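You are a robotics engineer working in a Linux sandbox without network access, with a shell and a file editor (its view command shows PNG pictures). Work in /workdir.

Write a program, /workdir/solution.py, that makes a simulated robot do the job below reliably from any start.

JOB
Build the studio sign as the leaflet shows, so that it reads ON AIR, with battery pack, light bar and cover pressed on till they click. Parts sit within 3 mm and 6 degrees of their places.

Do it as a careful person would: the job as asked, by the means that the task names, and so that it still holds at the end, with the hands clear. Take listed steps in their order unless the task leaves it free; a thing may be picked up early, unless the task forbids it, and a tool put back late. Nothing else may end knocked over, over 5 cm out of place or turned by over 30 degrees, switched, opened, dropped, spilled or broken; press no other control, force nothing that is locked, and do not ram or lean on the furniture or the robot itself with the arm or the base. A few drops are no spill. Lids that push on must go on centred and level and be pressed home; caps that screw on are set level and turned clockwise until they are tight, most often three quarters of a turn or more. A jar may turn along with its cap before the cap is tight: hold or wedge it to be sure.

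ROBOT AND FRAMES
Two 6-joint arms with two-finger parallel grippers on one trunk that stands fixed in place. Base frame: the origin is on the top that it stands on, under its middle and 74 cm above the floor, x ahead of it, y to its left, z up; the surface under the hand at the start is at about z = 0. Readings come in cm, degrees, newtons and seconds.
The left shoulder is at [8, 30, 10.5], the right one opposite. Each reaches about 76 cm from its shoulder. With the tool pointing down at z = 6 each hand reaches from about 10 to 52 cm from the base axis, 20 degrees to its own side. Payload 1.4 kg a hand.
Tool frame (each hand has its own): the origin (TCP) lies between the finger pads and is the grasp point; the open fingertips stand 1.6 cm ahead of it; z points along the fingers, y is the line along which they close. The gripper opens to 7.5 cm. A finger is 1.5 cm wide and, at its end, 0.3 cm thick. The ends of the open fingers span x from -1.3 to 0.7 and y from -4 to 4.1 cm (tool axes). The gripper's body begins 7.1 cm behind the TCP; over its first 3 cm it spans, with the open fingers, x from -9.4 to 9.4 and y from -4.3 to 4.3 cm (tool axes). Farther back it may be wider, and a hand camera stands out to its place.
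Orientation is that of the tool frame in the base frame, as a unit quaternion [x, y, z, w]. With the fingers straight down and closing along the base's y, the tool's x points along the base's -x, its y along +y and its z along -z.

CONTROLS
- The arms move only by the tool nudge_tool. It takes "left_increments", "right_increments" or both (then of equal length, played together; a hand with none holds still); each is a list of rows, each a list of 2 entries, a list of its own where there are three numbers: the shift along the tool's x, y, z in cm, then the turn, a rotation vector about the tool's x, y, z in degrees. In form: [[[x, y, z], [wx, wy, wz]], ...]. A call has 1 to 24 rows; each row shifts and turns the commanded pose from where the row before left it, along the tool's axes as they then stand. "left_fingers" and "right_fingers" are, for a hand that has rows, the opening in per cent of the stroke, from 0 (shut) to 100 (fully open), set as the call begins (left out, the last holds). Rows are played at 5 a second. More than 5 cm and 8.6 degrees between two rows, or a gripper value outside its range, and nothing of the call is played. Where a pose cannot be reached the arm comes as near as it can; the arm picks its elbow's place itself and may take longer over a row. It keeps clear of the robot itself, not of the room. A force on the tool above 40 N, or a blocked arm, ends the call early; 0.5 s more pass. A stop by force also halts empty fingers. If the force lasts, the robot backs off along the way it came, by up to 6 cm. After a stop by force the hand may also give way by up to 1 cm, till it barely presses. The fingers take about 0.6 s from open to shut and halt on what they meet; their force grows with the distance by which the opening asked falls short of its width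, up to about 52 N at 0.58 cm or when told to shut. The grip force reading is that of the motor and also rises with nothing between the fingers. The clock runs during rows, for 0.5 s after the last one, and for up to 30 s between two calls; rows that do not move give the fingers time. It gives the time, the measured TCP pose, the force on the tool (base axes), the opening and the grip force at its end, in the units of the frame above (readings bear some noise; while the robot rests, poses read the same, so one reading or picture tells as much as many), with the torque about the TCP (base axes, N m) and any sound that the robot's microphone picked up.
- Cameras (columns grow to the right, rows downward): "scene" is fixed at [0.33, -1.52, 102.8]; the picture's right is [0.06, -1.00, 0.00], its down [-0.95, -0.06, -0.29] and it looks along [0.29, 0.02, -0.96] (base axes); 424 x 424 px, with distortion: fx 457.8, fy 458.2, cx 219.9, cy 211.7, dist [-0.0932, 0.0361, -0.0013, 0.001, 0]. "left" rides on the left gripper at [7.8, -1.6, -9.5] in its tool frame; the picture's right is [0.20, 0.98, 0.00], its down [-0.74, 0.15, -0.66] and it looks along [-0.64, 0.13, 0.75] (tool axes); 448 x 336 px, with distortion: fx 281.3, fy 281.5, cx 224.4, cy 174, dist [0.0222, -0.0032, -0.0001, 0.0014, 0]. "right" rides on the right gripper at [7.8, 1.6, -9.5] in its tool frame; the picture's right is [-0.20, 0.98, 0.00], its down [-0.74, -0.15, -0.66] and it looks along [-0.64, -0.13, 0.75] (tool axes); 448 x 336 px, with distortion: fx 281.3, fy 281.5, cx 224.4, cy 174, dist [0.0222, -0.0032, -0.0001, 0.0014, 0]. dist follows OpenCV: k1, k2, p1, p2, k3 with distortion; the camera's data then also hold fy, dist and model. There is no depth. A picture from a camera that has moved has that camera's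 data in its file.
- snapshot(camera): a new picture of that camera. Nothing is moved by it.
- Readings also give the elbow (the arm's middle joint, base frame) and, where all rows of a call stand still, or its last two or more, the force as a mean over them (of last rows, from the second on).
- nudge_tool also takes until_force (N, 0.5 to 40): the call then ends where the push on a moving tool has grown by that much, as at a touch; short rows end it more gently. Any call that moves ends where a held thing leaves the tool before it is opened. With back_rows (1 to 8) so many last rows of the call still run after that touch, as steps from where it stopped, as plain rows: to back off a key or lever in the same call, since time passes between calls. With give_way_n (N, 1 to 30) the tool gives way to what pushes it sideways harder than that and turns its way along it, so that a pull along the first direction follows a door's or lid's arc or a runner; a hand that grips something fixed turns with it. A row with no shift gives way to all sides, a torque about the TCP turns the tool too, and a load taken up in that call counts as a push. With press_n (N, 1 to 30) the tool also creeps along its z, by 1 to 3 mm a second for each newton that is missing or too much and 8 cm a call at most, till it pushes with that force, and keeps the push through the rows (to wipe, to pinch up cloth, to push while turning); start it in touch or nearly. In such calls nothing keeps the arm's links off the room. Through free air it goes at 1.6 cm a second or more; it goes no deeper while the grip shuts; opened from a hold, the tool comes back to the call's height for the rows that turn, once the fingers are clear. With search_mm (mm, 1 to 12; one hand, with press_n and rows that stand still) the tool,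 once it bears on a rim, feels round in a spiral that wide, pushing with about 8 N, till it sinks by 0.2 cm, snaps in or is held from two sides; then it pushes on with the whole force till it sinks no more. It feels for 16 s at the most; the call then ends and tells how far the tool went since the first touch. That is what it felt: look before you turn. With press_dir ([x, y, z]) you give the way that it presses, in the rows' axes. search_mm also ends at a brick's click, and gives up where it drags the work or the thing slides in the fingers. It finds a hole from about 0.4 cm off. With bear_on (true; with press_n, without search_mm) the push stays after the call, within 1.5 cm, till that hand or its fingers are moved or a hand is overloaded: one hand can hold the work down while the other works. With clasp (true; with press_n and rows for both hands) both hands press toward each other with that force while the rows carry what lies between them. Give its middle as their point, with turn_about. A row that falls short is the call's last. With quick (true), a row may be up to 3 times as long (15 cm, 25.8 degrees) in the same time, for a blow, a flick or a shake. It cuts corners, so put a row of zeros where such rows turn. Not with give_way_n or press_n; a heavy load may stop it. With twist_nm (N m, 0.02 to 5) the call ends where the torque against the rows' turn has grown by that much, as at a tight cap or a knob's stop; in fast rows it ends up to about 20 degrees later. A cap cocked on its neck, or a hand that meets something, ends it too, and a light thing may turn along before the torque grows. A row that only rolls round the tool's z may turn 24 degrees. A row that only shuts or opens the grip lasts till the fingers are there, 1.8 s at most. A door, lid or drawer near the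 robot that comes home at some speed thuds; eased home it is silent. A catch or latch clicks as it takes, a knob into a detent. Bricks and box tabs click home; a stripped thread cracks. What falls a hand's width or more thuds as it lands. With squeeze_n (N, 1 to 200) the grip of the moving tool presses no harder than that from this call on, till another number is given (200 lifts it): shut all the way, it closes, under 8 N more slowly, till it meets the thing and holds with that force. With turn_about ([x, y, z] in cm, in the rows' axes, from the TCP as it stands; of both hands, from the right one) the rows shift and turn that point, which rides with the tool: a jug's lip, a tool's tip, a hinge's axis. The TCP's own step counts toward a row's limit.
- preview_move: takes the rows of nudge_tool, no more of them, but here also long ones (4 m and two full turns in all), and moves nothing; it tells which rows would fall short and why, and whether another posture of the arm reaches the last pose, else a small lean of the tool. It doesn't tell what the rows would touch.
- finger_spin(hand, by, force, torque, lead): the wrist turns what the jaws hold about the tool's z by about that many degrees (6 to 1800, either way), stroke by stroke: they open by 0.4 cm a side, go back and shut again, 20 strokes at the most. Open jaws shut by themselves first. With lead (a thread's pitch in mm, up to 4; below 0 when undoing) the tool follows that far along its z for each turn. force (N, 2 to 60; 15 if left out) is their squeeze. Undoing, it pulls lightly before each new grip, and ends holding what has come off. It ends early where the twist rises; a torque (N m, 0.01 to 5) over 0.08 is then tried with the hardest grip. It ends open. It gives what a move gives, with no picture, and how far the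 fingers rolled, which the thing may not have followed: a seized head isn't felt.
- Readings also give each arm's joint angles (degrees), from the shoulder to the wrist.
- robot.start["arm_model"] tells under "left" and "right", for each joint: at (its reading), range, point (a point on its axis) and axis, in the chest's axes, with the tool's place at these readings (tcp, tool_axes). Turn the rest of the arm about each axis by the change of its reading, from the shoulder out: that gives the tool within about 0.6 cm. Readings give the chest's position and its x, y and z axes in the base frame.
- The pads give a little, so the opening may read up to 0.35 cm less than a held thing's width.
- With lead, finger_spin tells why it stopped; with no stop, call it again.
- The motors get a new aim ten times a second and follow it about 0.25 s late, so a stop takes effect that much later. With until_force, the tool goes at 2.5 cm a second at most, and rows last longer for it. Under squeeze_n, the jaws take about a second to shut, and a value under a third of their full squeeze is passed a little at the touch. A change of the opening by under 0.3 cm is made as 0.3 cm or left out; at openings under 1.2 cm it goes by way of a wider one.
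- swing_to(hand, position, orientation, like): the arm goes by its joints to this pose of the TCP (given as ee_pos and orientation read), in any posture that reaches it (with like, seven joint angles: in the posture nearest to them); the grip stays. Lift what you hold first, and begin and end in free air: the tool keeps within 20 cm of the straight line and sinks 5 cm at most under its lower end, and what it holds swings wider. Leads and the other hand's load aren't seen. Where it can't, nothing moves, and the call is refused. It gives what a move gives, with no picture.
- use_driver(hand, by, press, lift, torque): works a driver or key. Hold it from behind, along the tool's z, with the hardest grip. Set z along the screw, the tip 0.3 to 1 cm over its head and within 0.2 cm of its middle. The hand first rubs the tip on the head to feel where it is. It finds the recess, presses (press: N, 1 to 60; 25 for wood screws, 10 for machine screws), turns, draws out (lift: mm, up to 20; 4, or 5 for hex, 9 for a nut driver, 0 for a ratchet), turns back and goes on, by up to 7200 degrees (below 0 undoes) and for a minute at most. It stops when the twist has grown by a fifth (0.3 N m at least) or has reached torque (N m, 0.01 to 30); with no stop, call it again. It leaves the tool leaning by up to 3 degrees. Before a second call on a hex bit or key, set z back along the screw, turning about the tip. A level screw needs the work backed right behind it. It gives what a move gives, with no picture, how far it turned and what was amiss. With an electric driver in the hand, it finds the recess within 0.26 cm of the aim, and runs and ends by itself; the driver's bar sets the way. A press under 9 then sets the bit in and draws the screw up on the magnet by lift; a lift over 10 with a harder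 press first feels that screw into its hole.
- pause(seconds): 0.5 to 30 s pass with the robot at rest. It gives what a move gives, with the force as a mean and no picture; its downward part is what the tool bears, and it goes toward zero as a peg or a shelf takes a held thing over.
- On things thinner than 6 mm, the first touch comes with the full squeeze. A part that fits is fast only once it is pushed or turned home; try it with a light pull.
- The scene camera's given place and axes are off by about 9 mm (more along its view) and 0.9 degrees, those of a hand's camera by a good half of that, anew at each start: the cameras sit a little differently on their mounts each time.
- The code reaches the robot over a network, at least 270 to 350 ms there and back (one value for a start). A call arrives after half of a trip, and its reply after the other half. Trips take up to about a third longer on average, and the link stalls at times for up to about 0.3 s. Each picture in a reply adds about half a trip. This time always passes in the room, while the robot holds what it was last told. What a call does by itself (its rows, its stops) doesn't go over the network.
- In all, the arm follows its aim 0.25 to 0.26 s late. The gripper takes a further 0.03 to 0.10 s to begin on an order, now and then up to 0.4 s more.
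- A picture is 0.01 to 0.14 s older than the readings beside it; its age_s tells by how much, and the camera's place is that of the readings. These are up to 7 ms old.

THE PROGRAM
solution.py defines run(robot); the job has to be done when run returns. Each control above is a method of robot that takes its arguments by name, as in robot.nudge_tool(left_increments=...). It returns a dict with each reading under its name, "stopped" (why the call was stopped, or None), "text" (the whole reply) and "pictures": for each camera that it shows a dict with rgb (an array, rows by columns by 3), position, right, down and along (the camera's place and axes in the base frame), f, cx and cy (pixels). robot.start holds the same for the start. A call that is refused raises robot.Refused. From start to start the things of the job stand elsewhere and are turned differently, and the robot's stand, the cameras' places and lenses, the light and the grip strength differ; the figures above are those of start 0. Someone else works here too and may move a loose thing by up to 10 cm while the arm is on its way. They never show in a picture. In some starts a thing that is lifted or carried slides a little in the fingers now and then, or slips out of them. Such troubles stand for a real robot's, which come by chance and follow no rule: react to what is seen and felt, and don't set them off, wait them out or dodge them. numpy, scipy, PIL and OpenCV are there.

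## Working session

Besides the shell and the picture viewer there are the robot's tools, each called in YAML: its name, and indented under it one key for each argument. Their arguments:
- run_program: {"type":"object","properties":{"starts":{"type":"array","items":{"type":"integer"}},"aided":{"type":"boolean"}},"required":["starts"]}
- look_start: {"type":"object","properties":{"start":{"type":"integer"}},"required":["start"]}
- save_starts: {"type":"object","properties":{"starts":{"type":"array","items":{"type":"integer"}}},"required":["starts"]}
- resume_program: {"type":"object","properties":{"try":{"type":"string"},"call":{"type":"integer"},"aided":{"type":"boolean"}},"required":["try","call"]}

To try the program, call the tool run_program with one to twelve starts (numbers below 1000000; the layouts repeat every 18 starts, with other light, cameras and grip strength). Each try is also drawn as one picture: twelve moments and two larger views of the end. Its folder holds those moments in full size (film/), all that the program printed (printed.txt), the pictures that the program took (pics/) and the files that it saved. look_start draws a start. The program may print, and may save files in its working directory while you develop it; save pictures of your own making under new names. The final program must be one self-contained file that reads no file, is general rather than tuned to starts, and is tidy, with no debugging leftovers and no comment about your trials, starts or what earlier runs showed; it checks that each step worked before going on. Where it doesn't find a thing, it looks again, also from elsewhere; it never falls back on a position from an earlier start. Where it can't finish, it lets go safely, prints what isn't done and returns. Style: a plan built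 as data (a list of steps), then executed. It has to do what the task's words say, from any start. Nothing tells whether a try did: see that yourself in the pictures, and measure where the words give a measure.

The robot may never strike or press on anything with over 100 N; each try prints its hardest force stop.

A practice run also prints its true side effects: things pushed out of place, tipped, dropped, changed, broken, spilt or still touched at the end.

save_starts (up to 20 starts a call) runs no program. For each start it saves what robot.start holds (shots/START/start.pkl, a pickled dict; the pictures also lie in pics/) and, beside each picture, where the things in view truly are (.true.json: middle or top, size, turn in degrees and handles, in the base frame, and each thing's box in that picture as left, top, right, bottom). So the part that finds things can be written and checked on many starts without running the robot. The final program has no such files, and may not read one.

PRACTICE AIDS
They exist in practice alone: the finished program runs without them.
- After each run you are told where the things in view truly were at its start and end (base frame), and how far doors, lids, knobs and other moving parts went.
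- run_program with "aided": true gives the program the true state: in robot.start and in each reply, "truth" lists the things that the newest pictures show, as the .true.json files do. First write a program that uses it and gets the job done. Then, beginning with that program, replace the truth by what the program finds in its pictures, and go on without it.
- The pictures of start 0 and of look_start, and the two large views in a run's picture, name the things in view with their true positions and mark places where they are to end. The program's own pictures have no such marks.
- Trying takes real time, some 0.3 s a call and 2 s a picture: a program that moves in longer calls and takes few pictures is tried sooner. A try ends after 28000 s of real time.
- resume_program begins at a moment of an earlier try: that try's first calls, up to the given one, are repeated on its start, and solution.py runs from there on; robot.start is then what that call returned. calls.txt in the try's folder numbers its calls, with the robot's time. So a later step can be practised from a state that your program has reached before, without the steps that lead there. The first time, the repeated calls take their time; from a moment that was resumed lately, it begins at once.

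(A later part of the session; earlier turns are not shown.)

```bash
cd /workdir; ls; ls runs | tail -20; wc -l src/*.py; ls runs/031_start120 runs/031_start120/pics | head -30
```

```text
dev
pics
runs
shots
solution.py
src
src_bak_0730
src_bak_0830
start0
v
028_start7
029_start13
029_start16
029_start17
029_start3
029_start4
029_start5
030_start16
031_start108
031_start109
031_start110
031_start114
031_start115
031_start116
031_start117
031_start118
031_start119
031_start120
031_start122
031_start123
   161 src/a_kin.py
   107 src/b_shapes.py
   195 src/c_models.py
   297 src/d_view.py
    62 src/e_hand.py
   159 src/f_space.py
   237 src/g_arm.py
   150 src/h_world.py
   209 src/i_eyes.py
   233 src/j_plan.py
   329 src/k_find.py
   168 src/l_skills.py
   220 src/m_seat.py
   103 src/n_job.py
  2630 total
runs/031_start120:
calls.txt
film
film.png
log.txt
moves.txt
pics
printed.txt
solution.py

runs/031_start120/pics:
000_left.json
000_left.png
000_right.json
000_right.png
000_scene.json
000_scene.png
004_left.json
004_left.png
006_left.json
006_left.png
009_left.json
009_left.png
013_right.json
013_right.png
015_right.json
015_right.png
018_right.json
018_right.png
019_scene.json
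```

```bash
cd /workdir; cat src/a_kin.py src/b_shapes.py src/c_models.py
```

```text
import contextlib
import copy
import math

import cv2
import numpy as np
from scipy import ndimage
from scipy.spatial import ConvexHull
from scipy.spatial.distance import cdist
from scipy.spatial.transform import Rotation

# ---------------------------------------------------------------- geometry (cm, degrees)

X, Y, Z = np.eye(3)


def unit(v):
    v = np.asarray(v, float)
    return v / np.linalg.norm(v)


def rot(axis, degrees):
    return cv2.Rodrigues(unit(axis) * math.radians(degrees))[0]


def rotvec(R):
    """Rotation vector of a matrix, in degrees."""
    return np.degrees(Rotation.from_matrix(R).as_rotvec())


def from_rotvec(w):
    return cv2.Rodrigues(np.radians(np.asarray(w, float)))[0]


def pose(R=None, p=(0, 0, 0)):
    T = np.eye(4)
    if R is not None:
        T[:3, :3] = R
    T[:3, 3] = p
    return T


def shift(x, y=None, z=None):
    return pose(None, x if y is None else (x, y, z))


def inv(T):
    return pose(T[:3, :3].T, -T[:3, :3].T @ T[:3, 3])


def apply(T, points):
    return np.asarray(points, float) @ T[:3, :3].T + T[:3, 3]


def turn_at(R, point):
    return pose(R, point - R @ point)


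def twist(step, pivot):
    """The motion (base frame) that shifts by step[:3] and turns by step[3:] about pivot."""
    return shift(step[:3]) @ turn_at(from_rotvec(step[3:]), np.asarray(pivot, float))


def untwist(motion, pivot):
    return np.append(apply(motion, pivot) - pivot, rotvec(motion[:3, :3]))


def gap(A, B):
    """Distance and angle between two poses."""
    c = (np.trace(A[:3, :3].T @ B[:3, :3]) - 1) / 2
    return np.linalg.norm(A[:3, 3] - B[:3, 3]), math.degrees(math.acos(min(1, max(-1, c))))


def blend(A, B, s):
    return pose(A[:3, :3] @ from_rotvec(s * rotvec(A[:3, :3].T @ B[:3, :3])), A[:3, 3] + s * (B[:3, 3] - A[:3, 3]))


def lattice(*axes):
    return np.stack(np.meshgrid(*axes, indexing="ij"), -1).reshape(-1, len(axes))


def tool_axes(along, closing):
    """Tool orientation from the direction of the fingers and the line along which they close."""
    z = unit(along)
    y = unit(closing - z * np.dot(closing, z))
    return np.column_stack([np.cross(y, z), y, z])


# ---------------------------------------------------------------- arm kinematics

DOWN = np.diag([-1.0, 1.0, -1.0])
SIDE = {"left": 1, "right": -1}
FOOT_X, FOOT_Y, SHOULDER_OUT, SHOULDER_Z = 6.0, 30.0, 2.0, 10.5
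UPPER_ARM, FOREARM, FOREARM_BEND = 26.4, math.hypot(24.5, 6.0), math.atan2(6.0, 24.5)
WRIST_LINK, WRIST_TO_TCP = 7.4, np.array([4.4, 0.0, 16.63])
JOINT_LOW = np.array([-100, -55, 32, -80, 12, -118.0])
JOINT_HIGH = np.array([125, 100, 150, 88, 168, 118.0])


def spins(axis, radians):
    """Rotation matrices about one of the axes 0, 1, 2."""
    R = np.zeros(np.shape(radians) + (3, 3))
    i, j = (axis + 1) % 3, (axis + 2) % 3
    R[..., axis, axis] = 1
    R[..., i, i] = R[..., j, j] = np.cos(radians)
    R[..., j, i] = np.sin(radians)
    R[..., i, j] = -R[..., j, i]
    return R


def forward(side, q):
    """TCP poses for rows of six joint angles, and the chain: shoulder, elbow, wrist pitch, wrist, wrist motor."""
    s = SIDE[side]
    q = np.radians(np.moveaxis(np.asarray(q, float), -1, 0))
    Rz = spins(2, -s * q[0])
    shoulder = np.array([FOOT_X, s * FOOT_Y, SHOULDER_Z]) + SHOULDER_OUT * Rz[..., 0]
    elbow = shoulder + UPPER_ARM * (Rz @ spins(1, q[1]))[..., 2]
    pitch = elbow + FOREARM * (Rz @ spins(1, q[1] + q[2] - np.pi / 2 - FOREARM_BEND))[..., 0]
    Rp = Rz @ spins(1, q[1] + q[2] + q[3] - np.pi)
    wrist = pitch - WRIST_LINK * Rp[..., 2]
    T = np.zeros(q[0].shape + (4, 4))
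    T[..., :3, :3] = Rp @ spins(0, s * (q[4] - np.pi / 2)) @ spins(2, s * q[5]) @ DOWN
    T[..., :3, 3] = wrist + T[..., :3, :3] @ WRIST_TO_TCP
    T[..., 3, 3] = 1
    return T, np.stack([shoulder, elbow, pitch, wrist, wrist + 5 * Rp[..., 0]], -2)


def inverse(side, T):
    """Elbow-up joint angles for TCP poses; NaN where the arm is too short."""
    s = SIDE[side]
    R = T[..., :3, :3]
    w = T[..., :3, 3] - R @ WRIST_TO_TCP - (FOOT_X, s * FOOT_Y, SHOULDER_Z)
    heading = np.arctan2(w[..., 1], w[..., 0])
    M = spins(2, -heading) @ R @ DOWN
    pitch = np.arctan2(M[..., 0, 2], M[..., 2, 2])
    r = np.hypot(w[..., 0], w[..., 1]) + WRIST_LINK * np.sin(pitch) - SHOULDER_OUT
    h = w[..., 2] + WRIST_LINK * np.cos(pitch)
    cosine = (r * r + h * h - UPPER_ARM ** 2 - FOREARM ** 2) / (2 * UPPER_ARM * FOREARM)
    bend = np.arccos(np.where(np.abs(cosine) < 1, cosine, np.nan))
    lift = np.arctan2(r, h) - np.arctan2(FOREARM * np.sin(bend), UPPER_ARM + FOREARM * cosine)
    elbow = bend + FOREARM_BEND
    return np.degrees(np.stack([-s * heading, lift, elbow, pitch + np.pi - lift - elbow,
                                np.pi / 2 - s * np.arcsin(np.clip(M[..., 1, 2], -1, 1)),
                                s * np.arctan2(M[..., 1, 0], M[..., 1, 1])], -1))


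def wrist_radius(q):
    """How far out from the first joint's axis the wrist is."""
    lift, forearm, pitch = np.radians(np.moveaxis(np.cumsum(q[..., 1:4], -1), -1, 0))
    return SHOULDER_OUT + UPPER_ARM * np.sin(lift) + FOREARM * np.sin(forearm - FOREARM_BEND) + WRIST_LINK * np.sin(pitch)


def leeway(q):
    """Degrees left to the nearest limit of the postures that are used; negative beyond."""
    return np.nan_to_num(np.minimum(np.minimum(q - JOINT_LOW, JOINT_HIGH - q).min(-1), 3 * (wrist_radius(q) - 9)), nan=-99)


def joint_jacobian(side, q):
    """Shift and turn of the TCP for one degree of each joint."""
    T = forward(side, np.vstack([q, q + 0.01 * np.eye(6)]))[0]
    return np.column_stack([untwist(A @ inv(T[0]), T[0, :3, 3]) for A in T[1:]]) / 0.01


# ---------------------------------------------------------------- solid models

def rect(x0, x1, y0, y1):
    return [(x0, y0), (x1, y0), (x1, y1), (x0, y1)]


def centred(x, y, wide, deep):
    return rect(x - wide / 2, x + wide / 2, y - deep / 2, y + deep / 2)


def oval(x, y, rx, ry, start=0, stop=360, n=16):
    angles = np.radians(np.linspace(start, stop, n, endpoint=abs(stop - start) < 360))
    return list(zip(x + rx * np.cos(angles), y + ry * np.sin(angles)))


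class Prism:
    """An outline (first ring) with holes (further rings), drawn out along its own z."""

    def __init__(self, rings, z0, z1, frame=None, rims=(0, 1), uprights=True):
        self.z = (z0, z1)
        self.frame = np.eye(4) if frame is None else frame
        self.rims, self.uprights = rims, uprights
        self.rings = []
        for i, ring in enumerate(rings):
            ring = np.array(ring, float)
            anticlockwise = cv2.contourArea(ring.astype(np.float32), True) > 0
            self.rings.append(ring if anticlockwise == (i == 0) else ring[::-1])
        self.a = np.vstack(self.rings)
        self.e = np.vstack([np.roll(r, -1, 0) - r for r in self.rings])
        self.low = np.append(self.a.min(0), z0)
        self.high = np.append(self.a.max(0), z1)

    def edges(self):
        """Every edge as start, end and the normals of the two faces that meet there."""
        found = []
        for ring in self.rings:
            after = np.roll(ring, -1, 0)
            normals = [unit((b[1] - a[1], a[0] - b[0], 0)) for a, b in zip(ring, after)]
            for i, (a, b) in enumerate(zip(ring, after)):
                found += [((*a, self.z[k]), (*b, self.z[k]), normals[i], Z * (2 * k - 1)) for k in self.rims]
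                if self.uprights:
                    found.append(((*a, self.z[0]), (*a, self.z[1]), normals[i], normals[i - 1]))
        found = np.array(found, float).reshape(-1, 4, 3) @ self.frame[:3, :3].T
        found[:, :2] += self.frame[:3, 3]
        return found

    def cuts(self, starts, ends):
        """Which of the segments (body frame) pass through the solid."""
        back = inv(self.frame)
        p = apply(back, starts)
        d = apply(back, ends) - p
        d = np.where(np.abs(d) < 1e-9, 1e-9, d)
        ta, tb = (self.low - p) / d, (self.high - p) / d
        t0 = np.maximum(np.minimum(ta, tb).max(1), 0)
        t1 = np.minimum(np.maximum(ta, tb).min(1), 1)
        hit = t0 < t1
        if hit.any():
            p, d, t0, t1 = p[hit, :2, None], d[hit, :2, None], t0[hit, None], t1[hit, None]
            wx, wy = self.a[:, 0] - p[:, 0], self.a[:, 1] - p[:, 1]
            det = d[:, 0] * self.e[:, 1] - d[:, 1] * self.e[:, 0] + 1e-15
            t = (wx * self.e[:, 1] - wy * self.e[:, 0]) / det
            s = (wx * d[:, 1] - wy * d[:, 0]) / det
            crossed = (s >= 0) & (s < 1)
            inside = (crossed & (t < t0 + 1e-6)).sum(1) % 2 == 1
            hit[hit] = inside | (crossed & (t >= t0 + 1e-6) & (t < t1 - 1e-6)).any(1)
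        return hit


def block(x0, x1, y0, y1, z0, z1, **options):
    return Prism([rect(x0, x1, y0, y1)], z0, z1, **options)


class Shape:
    """A rigid thing made of prisms, with points sampled along its edges."""

    def __init__(self, prisms, step, marks=(), counts=None):
        self.prisms = prisms
        edges = np.vstack([p.edges() for p in list(prisms) + list(marks)])
        span = edges[:, 1] - edges[:, 0]
        length = np.linalg.norm(span, axis=1)
        self.counts = np.maximum(1, np.round(length / step)).astype(int) if counts is None else counts
        which = np.repeat(np.arange(len(edges)), self.counts)
        along = np.concatenate([(np.arange(n) + 0.5) / n for n in self.counts])
        self.points = edges[which, 0] + along[:, None] * span[which]
        self.tangents = (span / length[:, None])[which]
        self.face_a, self.face_b = edges[which, 2], edges[which, 3]
        self.sharp = (self.face_a * self.face_b).sum(1) < 0.8
        self.edge = which
        self.low, self.high = edges[:, :2].min((0, 1)), edges[:, :2].max((0, 1))
        self.corners = np.array([(x, y, z) for x in (self.low[0], self.high[0])
                                 for y in (self.low[1], self.high[1]) for z in (self.low[2], self.high[2])])

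    def cuts(self, starts, ends):
        hit = np.zeros(len(starts), bool)
        for prism in self.prisms:
            hit |= prism.cuts(starts, ends)
        return hit

    def hides(self, T, points, eye):
        """Which of the points (base frame) this shape, standing at T, hides from the eye."""
        back = inv(T)
        points, eye = apply(back, points), apply(back, eye)
        ray = eye - points
        starts = points + 0.06 * ray / np.linalg.norm(ray, axis=1, keepdims=True)
        return self.cuts(starts, np.broadcast_to(eye, starts.shape))


# ---------------------------------------------------------------- the work board (its middle is the origin of the site)

BOARD_HALF, BOARD_TOP = (14.5, 35.0), 0.6
PLINTH_X, PLINTH_HALF, PLINTH_TOP, SLOT_FLOOR = -6.35, (5.15, 13.0), 3.2, 2.2
LETTER_X, PANEL_X, BAR_X, BATTERY_X = -10.125, -8.32, -6.715, -3.425
LETTER_Y = {"O": 8.7, "N": 4.9, "A": -1.1, "I": -4.9, "R": -8.7}
POST_TOP, PIN_Y, PIN_TOP = 10.82, 12.12, 11.62
SLOTS = ([centred(LETTER_X, y, 1.29, 3.39) for y in LETTER_Y.values()]
         + [centred(PANEL_X, 0, 0.52, 22.85), centred(BAR_X, 0, 1.52, 20.13), centred(BATTERY_X, 0, 3.33, 2.73)])
SOCKETS, SOCKET_TOP = ((-8.5, 22), (-8.5, 31), (0, 22), (0, 31), (8.5, 26.5)), 1.49


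def site_shape():
    rim = centred(PLINTH_X, 0, 2 * PLINTH_HALF[0], 2 * PLINTH_HALF[1])
    prisms = [Prism([rim] + SLOTS, SLOT_FLOOR, PLINTH_TOP), Prism([rim], BOARD_TOP, SLOT_FLOOR, rims=()),
              Prism([centred(0, 0, 2 * BOARD_HALF[0], 2 * BOARD_HALF[1])], 0, BOARD_TOP)]
    for s in (-1, 1):
        prisms.append(Prism([centred(PANEL_X, s * 12.11, 1.52, 1.38)], PLINTH_TOP, POST_TOP))
        prisms += [Prism([centred(PANEL_X + dx, s * 11.12, 0.5, 0.6)], PLINTH_TOP, POST_TOP) for dx in (-0.51, 0.51)]
        prisms.append(Prism([oval(PANEL_X, s * PIN_Y, 0.34, 0.34, n=12)], POST_TOP, PIN_TOP, rims=(1,)))
    prisms += [Prism([centred(x, y, 2.42, 4.62), centred(x, y, 1.38, 3.48)], BOARD_TOP, SOCKET_TOP) for x, y in SOCKETS]
    return Shape(prisms, 0.6)


SITE = site_shape()


# ---------------------------------------------------------------- the parts (origin: middle of the underside; x: length)

UPRIGHT, HALF_TURN = pose(rot(X, 90)), pose(rot(Z, 180))
FINGERTIP = np.array([-0.15, 0, 1.6])


class Grasp:
    """A way to hold a part: the tool's pose in the part's frame, the width between the pads and a cost."""

    def __init__(self, tip, along, closing, width, cost):
        self.T = pose(tool_axes(along, closing), tip) @ shift(-FINGERTIP)
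        self.width, self.cost = width, cost

    def between_pads(self, hold):
        """The nearest pose of the part in the tool frame that the shut pads allow."""
        return inv(self.T @ twist(untwist(inv(hold @ self.T), FINGERTIP) * (1, 0, 1, 0, 1, 0), FINGERTIP))


def fan(middle, depth, along, closing, width, cost, tilts=range(-45, 46, 15)):
    """Grasps that lean about their closing line, the fingertips reaching depth beyond middle."""
    found = []
    for sign in (-1, 1):
        for tilt in tilts:
            leaning = rot(sign * closing, tilt) @ along
            tip = np.array(middle, float) + depth * leaning - 0.6 * abs(math.sin(math.radians(tilt))) * along * (depth == 0)
            found.append(Grasp(tip, leaning, sign * closing, width, cost + ((tilt + 10) / 50) ** 2))
    return found


WHITE, GREEN, BLACK, RED, YELLOW = range(5)
ALL_SIDES = (Z, X, -X, Y, -Y, -Z)


def filling(shape, grain):
    """A lattice of points inside a shape."""
    points = lattice(*[np.linspace(a + 0.1, b - 0.1, math.ceil((b - a) / grain)) for a, b in zip(shape.low, shape.high)])
    return points[shape.cuts(points, points + 1e-3)]


def resting(shape, centre, up):
    """The pose in which a shape comes to rest on a level top with about that side up, its centre over the origin."""
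    faces, down = ConvexHull(shape.points).equations, -up
    heights = -faces[:, :3] @ centre - faces[:, 3]
    for _ in range(3):
        face = (heights / np.maximum(faces[:, :3] @ down, 1e-6)).argmin()
        down = faces[face, :3]
    return pose(tool_axes(-down, np.roll(up, 1)).T, heights[face] * Z) @ shift(-centre)


class Part:
    """A part of the sign: its model, how it may be held, where it belongs and where it is."""

    def __init__(self, name, shape, colour, sides, seat, entry, grasps, reversible=True, clicks=False):
        self.name, self.shape, self.colour, self.grasps, self.clicks = name, shape, colour, grasps, clicks
        self.long, self.on_pins = shape.high[0] > 5, entry == PIN_TOP
        self.symmetries = [np.eye(4), HALF_TURN][:1 + reversible]
        self.seats = [pose(rot(Z, -90), seat) @ symmetry for symmetry in self.symmetries]
        self.depth = entry - seat[2]
        self.tall = self.depth > 2
        self.needs_watching = self.tall or self.on_pins or name == "letter I"
        self.middle = (shape.low + shape.high) / 2
        self.face = Y if shape.high[2] > 5 else Z
        self.upside_down = turn_at(rot(X, 180), self.middle)
        self.boxes = [box(shape.low, shape.high)]
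        self.balls = shell_balls(shape)
        self.grain = 0.4 if self.long else 0.2
        self.body = filling(shape, self.grain)
        self.paint = np.full(len(self.body), colour)
        self.lamps = None
        self.pokes = fan(shape.high[2] * Z, 0, -Z, Y, 0, 0, (-15, 0, 15)) + fan(shape.high[2] * Z, 0, -Z, Y, 0, 3, (-30, 30, 45))
        self.rests = [resting(shape, self.body.mean(0), up) for up in sides]
        self.pose, self.last_pose, self.doubt, self.seated = None, None, None, False

    def lose(self, last_pose):
        self.pose, self.last_pose, self.doubt, self.seated = None, last_pose, None, False

    def is_home(self):
        """Tells whether the part has been seen at its seat or, if it has a catch, standing on that."""
        return self.doubt is not None and self.apart(self.pose, self.seats[0]) < (0.55 if self.clicks else 0.4)

    def apart(self, A, B):
        """How far the corners of the part lie apart in two poses, its symmetry allowed for."""
        return min(np.linalg.norm(apply(A @ symmetry, self.shape.corners) - apply(B, self.shape.corners), axis=1).max()
                   for symmetry in self.symmetries)


def squarish(rx, low, high, power, n):
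    c, s = np.array(oval(0, 0, 1, 1, n=n)).T
    return list(zip(rx * np.sign(c) * np.abs(c) ** power, (low + high + (high - low) * np.sign(s) * np.abs(s) ** power) / 2))


def serif(height, side):
    return oval(0.72 * side, height, 0.36, 0.36, -90 * side, 180 - 90 * side, 5)


GLYPHS = {
    "O": [squarish(1.62, 1.05, 5.77, 0.74, 28), squarish(0.87, 1.76, 5.04, 0.68, 20)],
    "N": [[(-1.63, 1.15), (-0.87, 1.15), (-0.87, 4.34), (0.79, 1.15), (1.63, 1.15), (1.63, 5.77), (0.87, 5.77),
           (0.87, 2.6), (-0.78, 5.77), (-1.63, 5.77)]],
    "A": [[(-1.63, 1.15), (-0.85, 1.15), (-0.61, 2.04), (0.61, 2.04), (0.85, 1.15), (1.63, 1.15), (0.39, 5.77),
           (-0.39, 5.77)], [(-0.39, 2.82), (0.39, 2.82), (0, 4.39)]],
    "I": [serif(1.5, 1) + [(0.38, 1.86), (0.38, 5.04)] + serif(5.4, 1)
          + serif(5.4, -1) + [(-0.38, 5.04), (-0.38, 1.86)] + serif(1.5, -1)],
    "R": [[(-1.63, 1.15), (-0.88, 1.15), (-0.88, 2.91), (-0.22, 2.91), (0.79, 1.15), (1.65, 1.15), (0.6, 2.99)]
          + oval(0.16, 4.34, 1.36, 1.43, -54, 90, 9) + [(-1.63, 5.77)],
          [(-0.88, 3.67)] + oval(0.09, 4.36, 0.68, 0.69, -90, 90, 7) + [(-0.88, 5.05)]]}
GLYPH_WAISTS = {"O": (3.4, 3.25), "N": (3.4, 3.25), "R": (4.2, 3.2), "I": (5.0, 2.15)}


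def letter(name):
    shape = Shape([Prism(GLYPHS[name], -0.56, 0.56, UPRIGHT), block(-1.65, 1.65, -0.6, 0.6, 0, 1.15)], 0.25)
    grasps = fan((0, 0, 4.5), 1.4, -Z, Y, 1.15, 0, range(-60, 61, 15))
    for s in (-1, 1):
        grasps += fan((0, 0.35 * s, 0.6), 0, s * Y, X, 3.3, 0.5)
        grasps += fan((-1.1 * (name == "N"), 0.35 * s, 2.9), 0, s * Y, Z, 5.8, 4, (-30, -15, 0, 15, 30))
    if name in GLYPH_WAISTS:
        height, width = GLYPH_WAISTS[name]
        grasps += fan((0, 0, height), 0.8, -Z, X, width, 2, range(-60, 61, 15))
        for s in (-1, 1):
            grasps += fan((0, 0.35 * s, height), 0, s * Y, X, width, 2, (-30, -15, 0, 15, 30))
    else:
        grasps += fan((0, 0, 0.25), 0, -Z, X, 3.3, 3)
    sides = {"O": (Z, X, Y), "A": (Z, X, Y), "I": (Z, X, Y, -Z), "N": ALL_SIDES, "R": ALL_SIDES[:5]}[name]
    return Part("letter " + name, shape, WHITE, sides, (LETTER_X, LETTER_Y[name], SLOT_FLOOR), PLINTH_TOP, grasps,
                reversible=name not in "NR")


def mark(ring, z):
    return Prism([ring], z - 0.01, z, rims=(1,), uprights=False)


def battery_pack():
    shape = Shape([block(-1.3, 1.3, -1.6, 1.6, 0.25, 2.8), block(-1.1, 1.1, -1.4, 1.4, 0, 0.25, rims=(0,), uprights=False)],
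                  0.25, [block(-1.3, 1.3, -1.6, 1.6, 0, 1.75, rims=(1,), uprights=False)])
    axes = ((X, 2.6), (Y, 3.2), (Z, 2.8))
    grasps = [grasp for along, _ in axes for s in (-1, 1) for closing, width in axes if closing is not along
              for grasp in fan((0, 0, 1.55), 0, s * along, closing, width, 0, range(-60, 61, 15))]
    part = Part("battery pack", shape, GREEN, (Z, X, Y, -Z), (BATTERY_X, 0, SLOT_FLOOR), PLINTH_TOP, grasps, clicks=True)
    part.paint[part.body[:, 2] < 1.75] = BLACK
    return part


def light_bar():
    lamps = [mark(centred(x, 0, 0.55, 0.55), 2.2) for x in np.arange(-8.8, 9, 1.6)]
    shape = Shape([block(-10, 10, -0.7, 0.7, 0, 2.2)], 0.4, lamps)
    grasps = []
    for x in (-6, -3, 0, 3, 6):
        grasps += fan((x, 0, 1.3), 0, -Z, Y, 1.4, abs(x) / 2) + fan((x, 0, 1.1), 0, Z, Y, 1.4, abs(x) / 2, (-30, 0, 30))
        for s in (-1, 1):
            grasps += fan((x, 0.45 * s, 1.1), 0, s * Y, Z, 2.2, abs(x) / 6)
    part = Part("light bar", shape, WHITE, (Z, Y), (BAR_X, 0, SLOT_FLOOR), PLINTH_TOP, grasps, clicks=True)
    part.lamps = lattice(np.arange(-9.6, 9.7, 0.15), np.arange(-0.6, 0.7, 0.15), [2.2])
    return part


def red_panel():
    grasps = [grasp for x in (-6, -3, 0, 3, 6) for grasp in fan((x, 0, 6.2), 0, -Z, Y, 0.4, abs(x) / 3, range(-60, 61, 15))]
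    shape = Shape([block(-11.35, 11.35, -0.2, 0.2, 0, 8.5)], 0.4)
    return Part("red panel", shape, RED, (Z, Y), (PANEL_X, 0, SLOT_FLOOR), POST_TOP, grasps)


def sign_cover():
    shape = Shape([block(-13, 13, -2.7, 2.7, 0, 0.9)], 0.4, [mark(oval(s * PIN_Y, 0, 0.42, 0.42, n=10), 0.9) for s in (-1, 1)])
    grasps = [grasp for x in (-6, -3, 0, 3, 6) for z, cost in ((-0.35, 0), (0.2, 2))
              for grasp in fan((x, 0, z), 0, -Z, Y, 5.4, cost + abs(x) / 2)]
    return Part("cover", shape, BLACK, (Z, Y), (PANEL_X, 0, POST_TOP), PIN_TOP, grasps, clicks=True)
```

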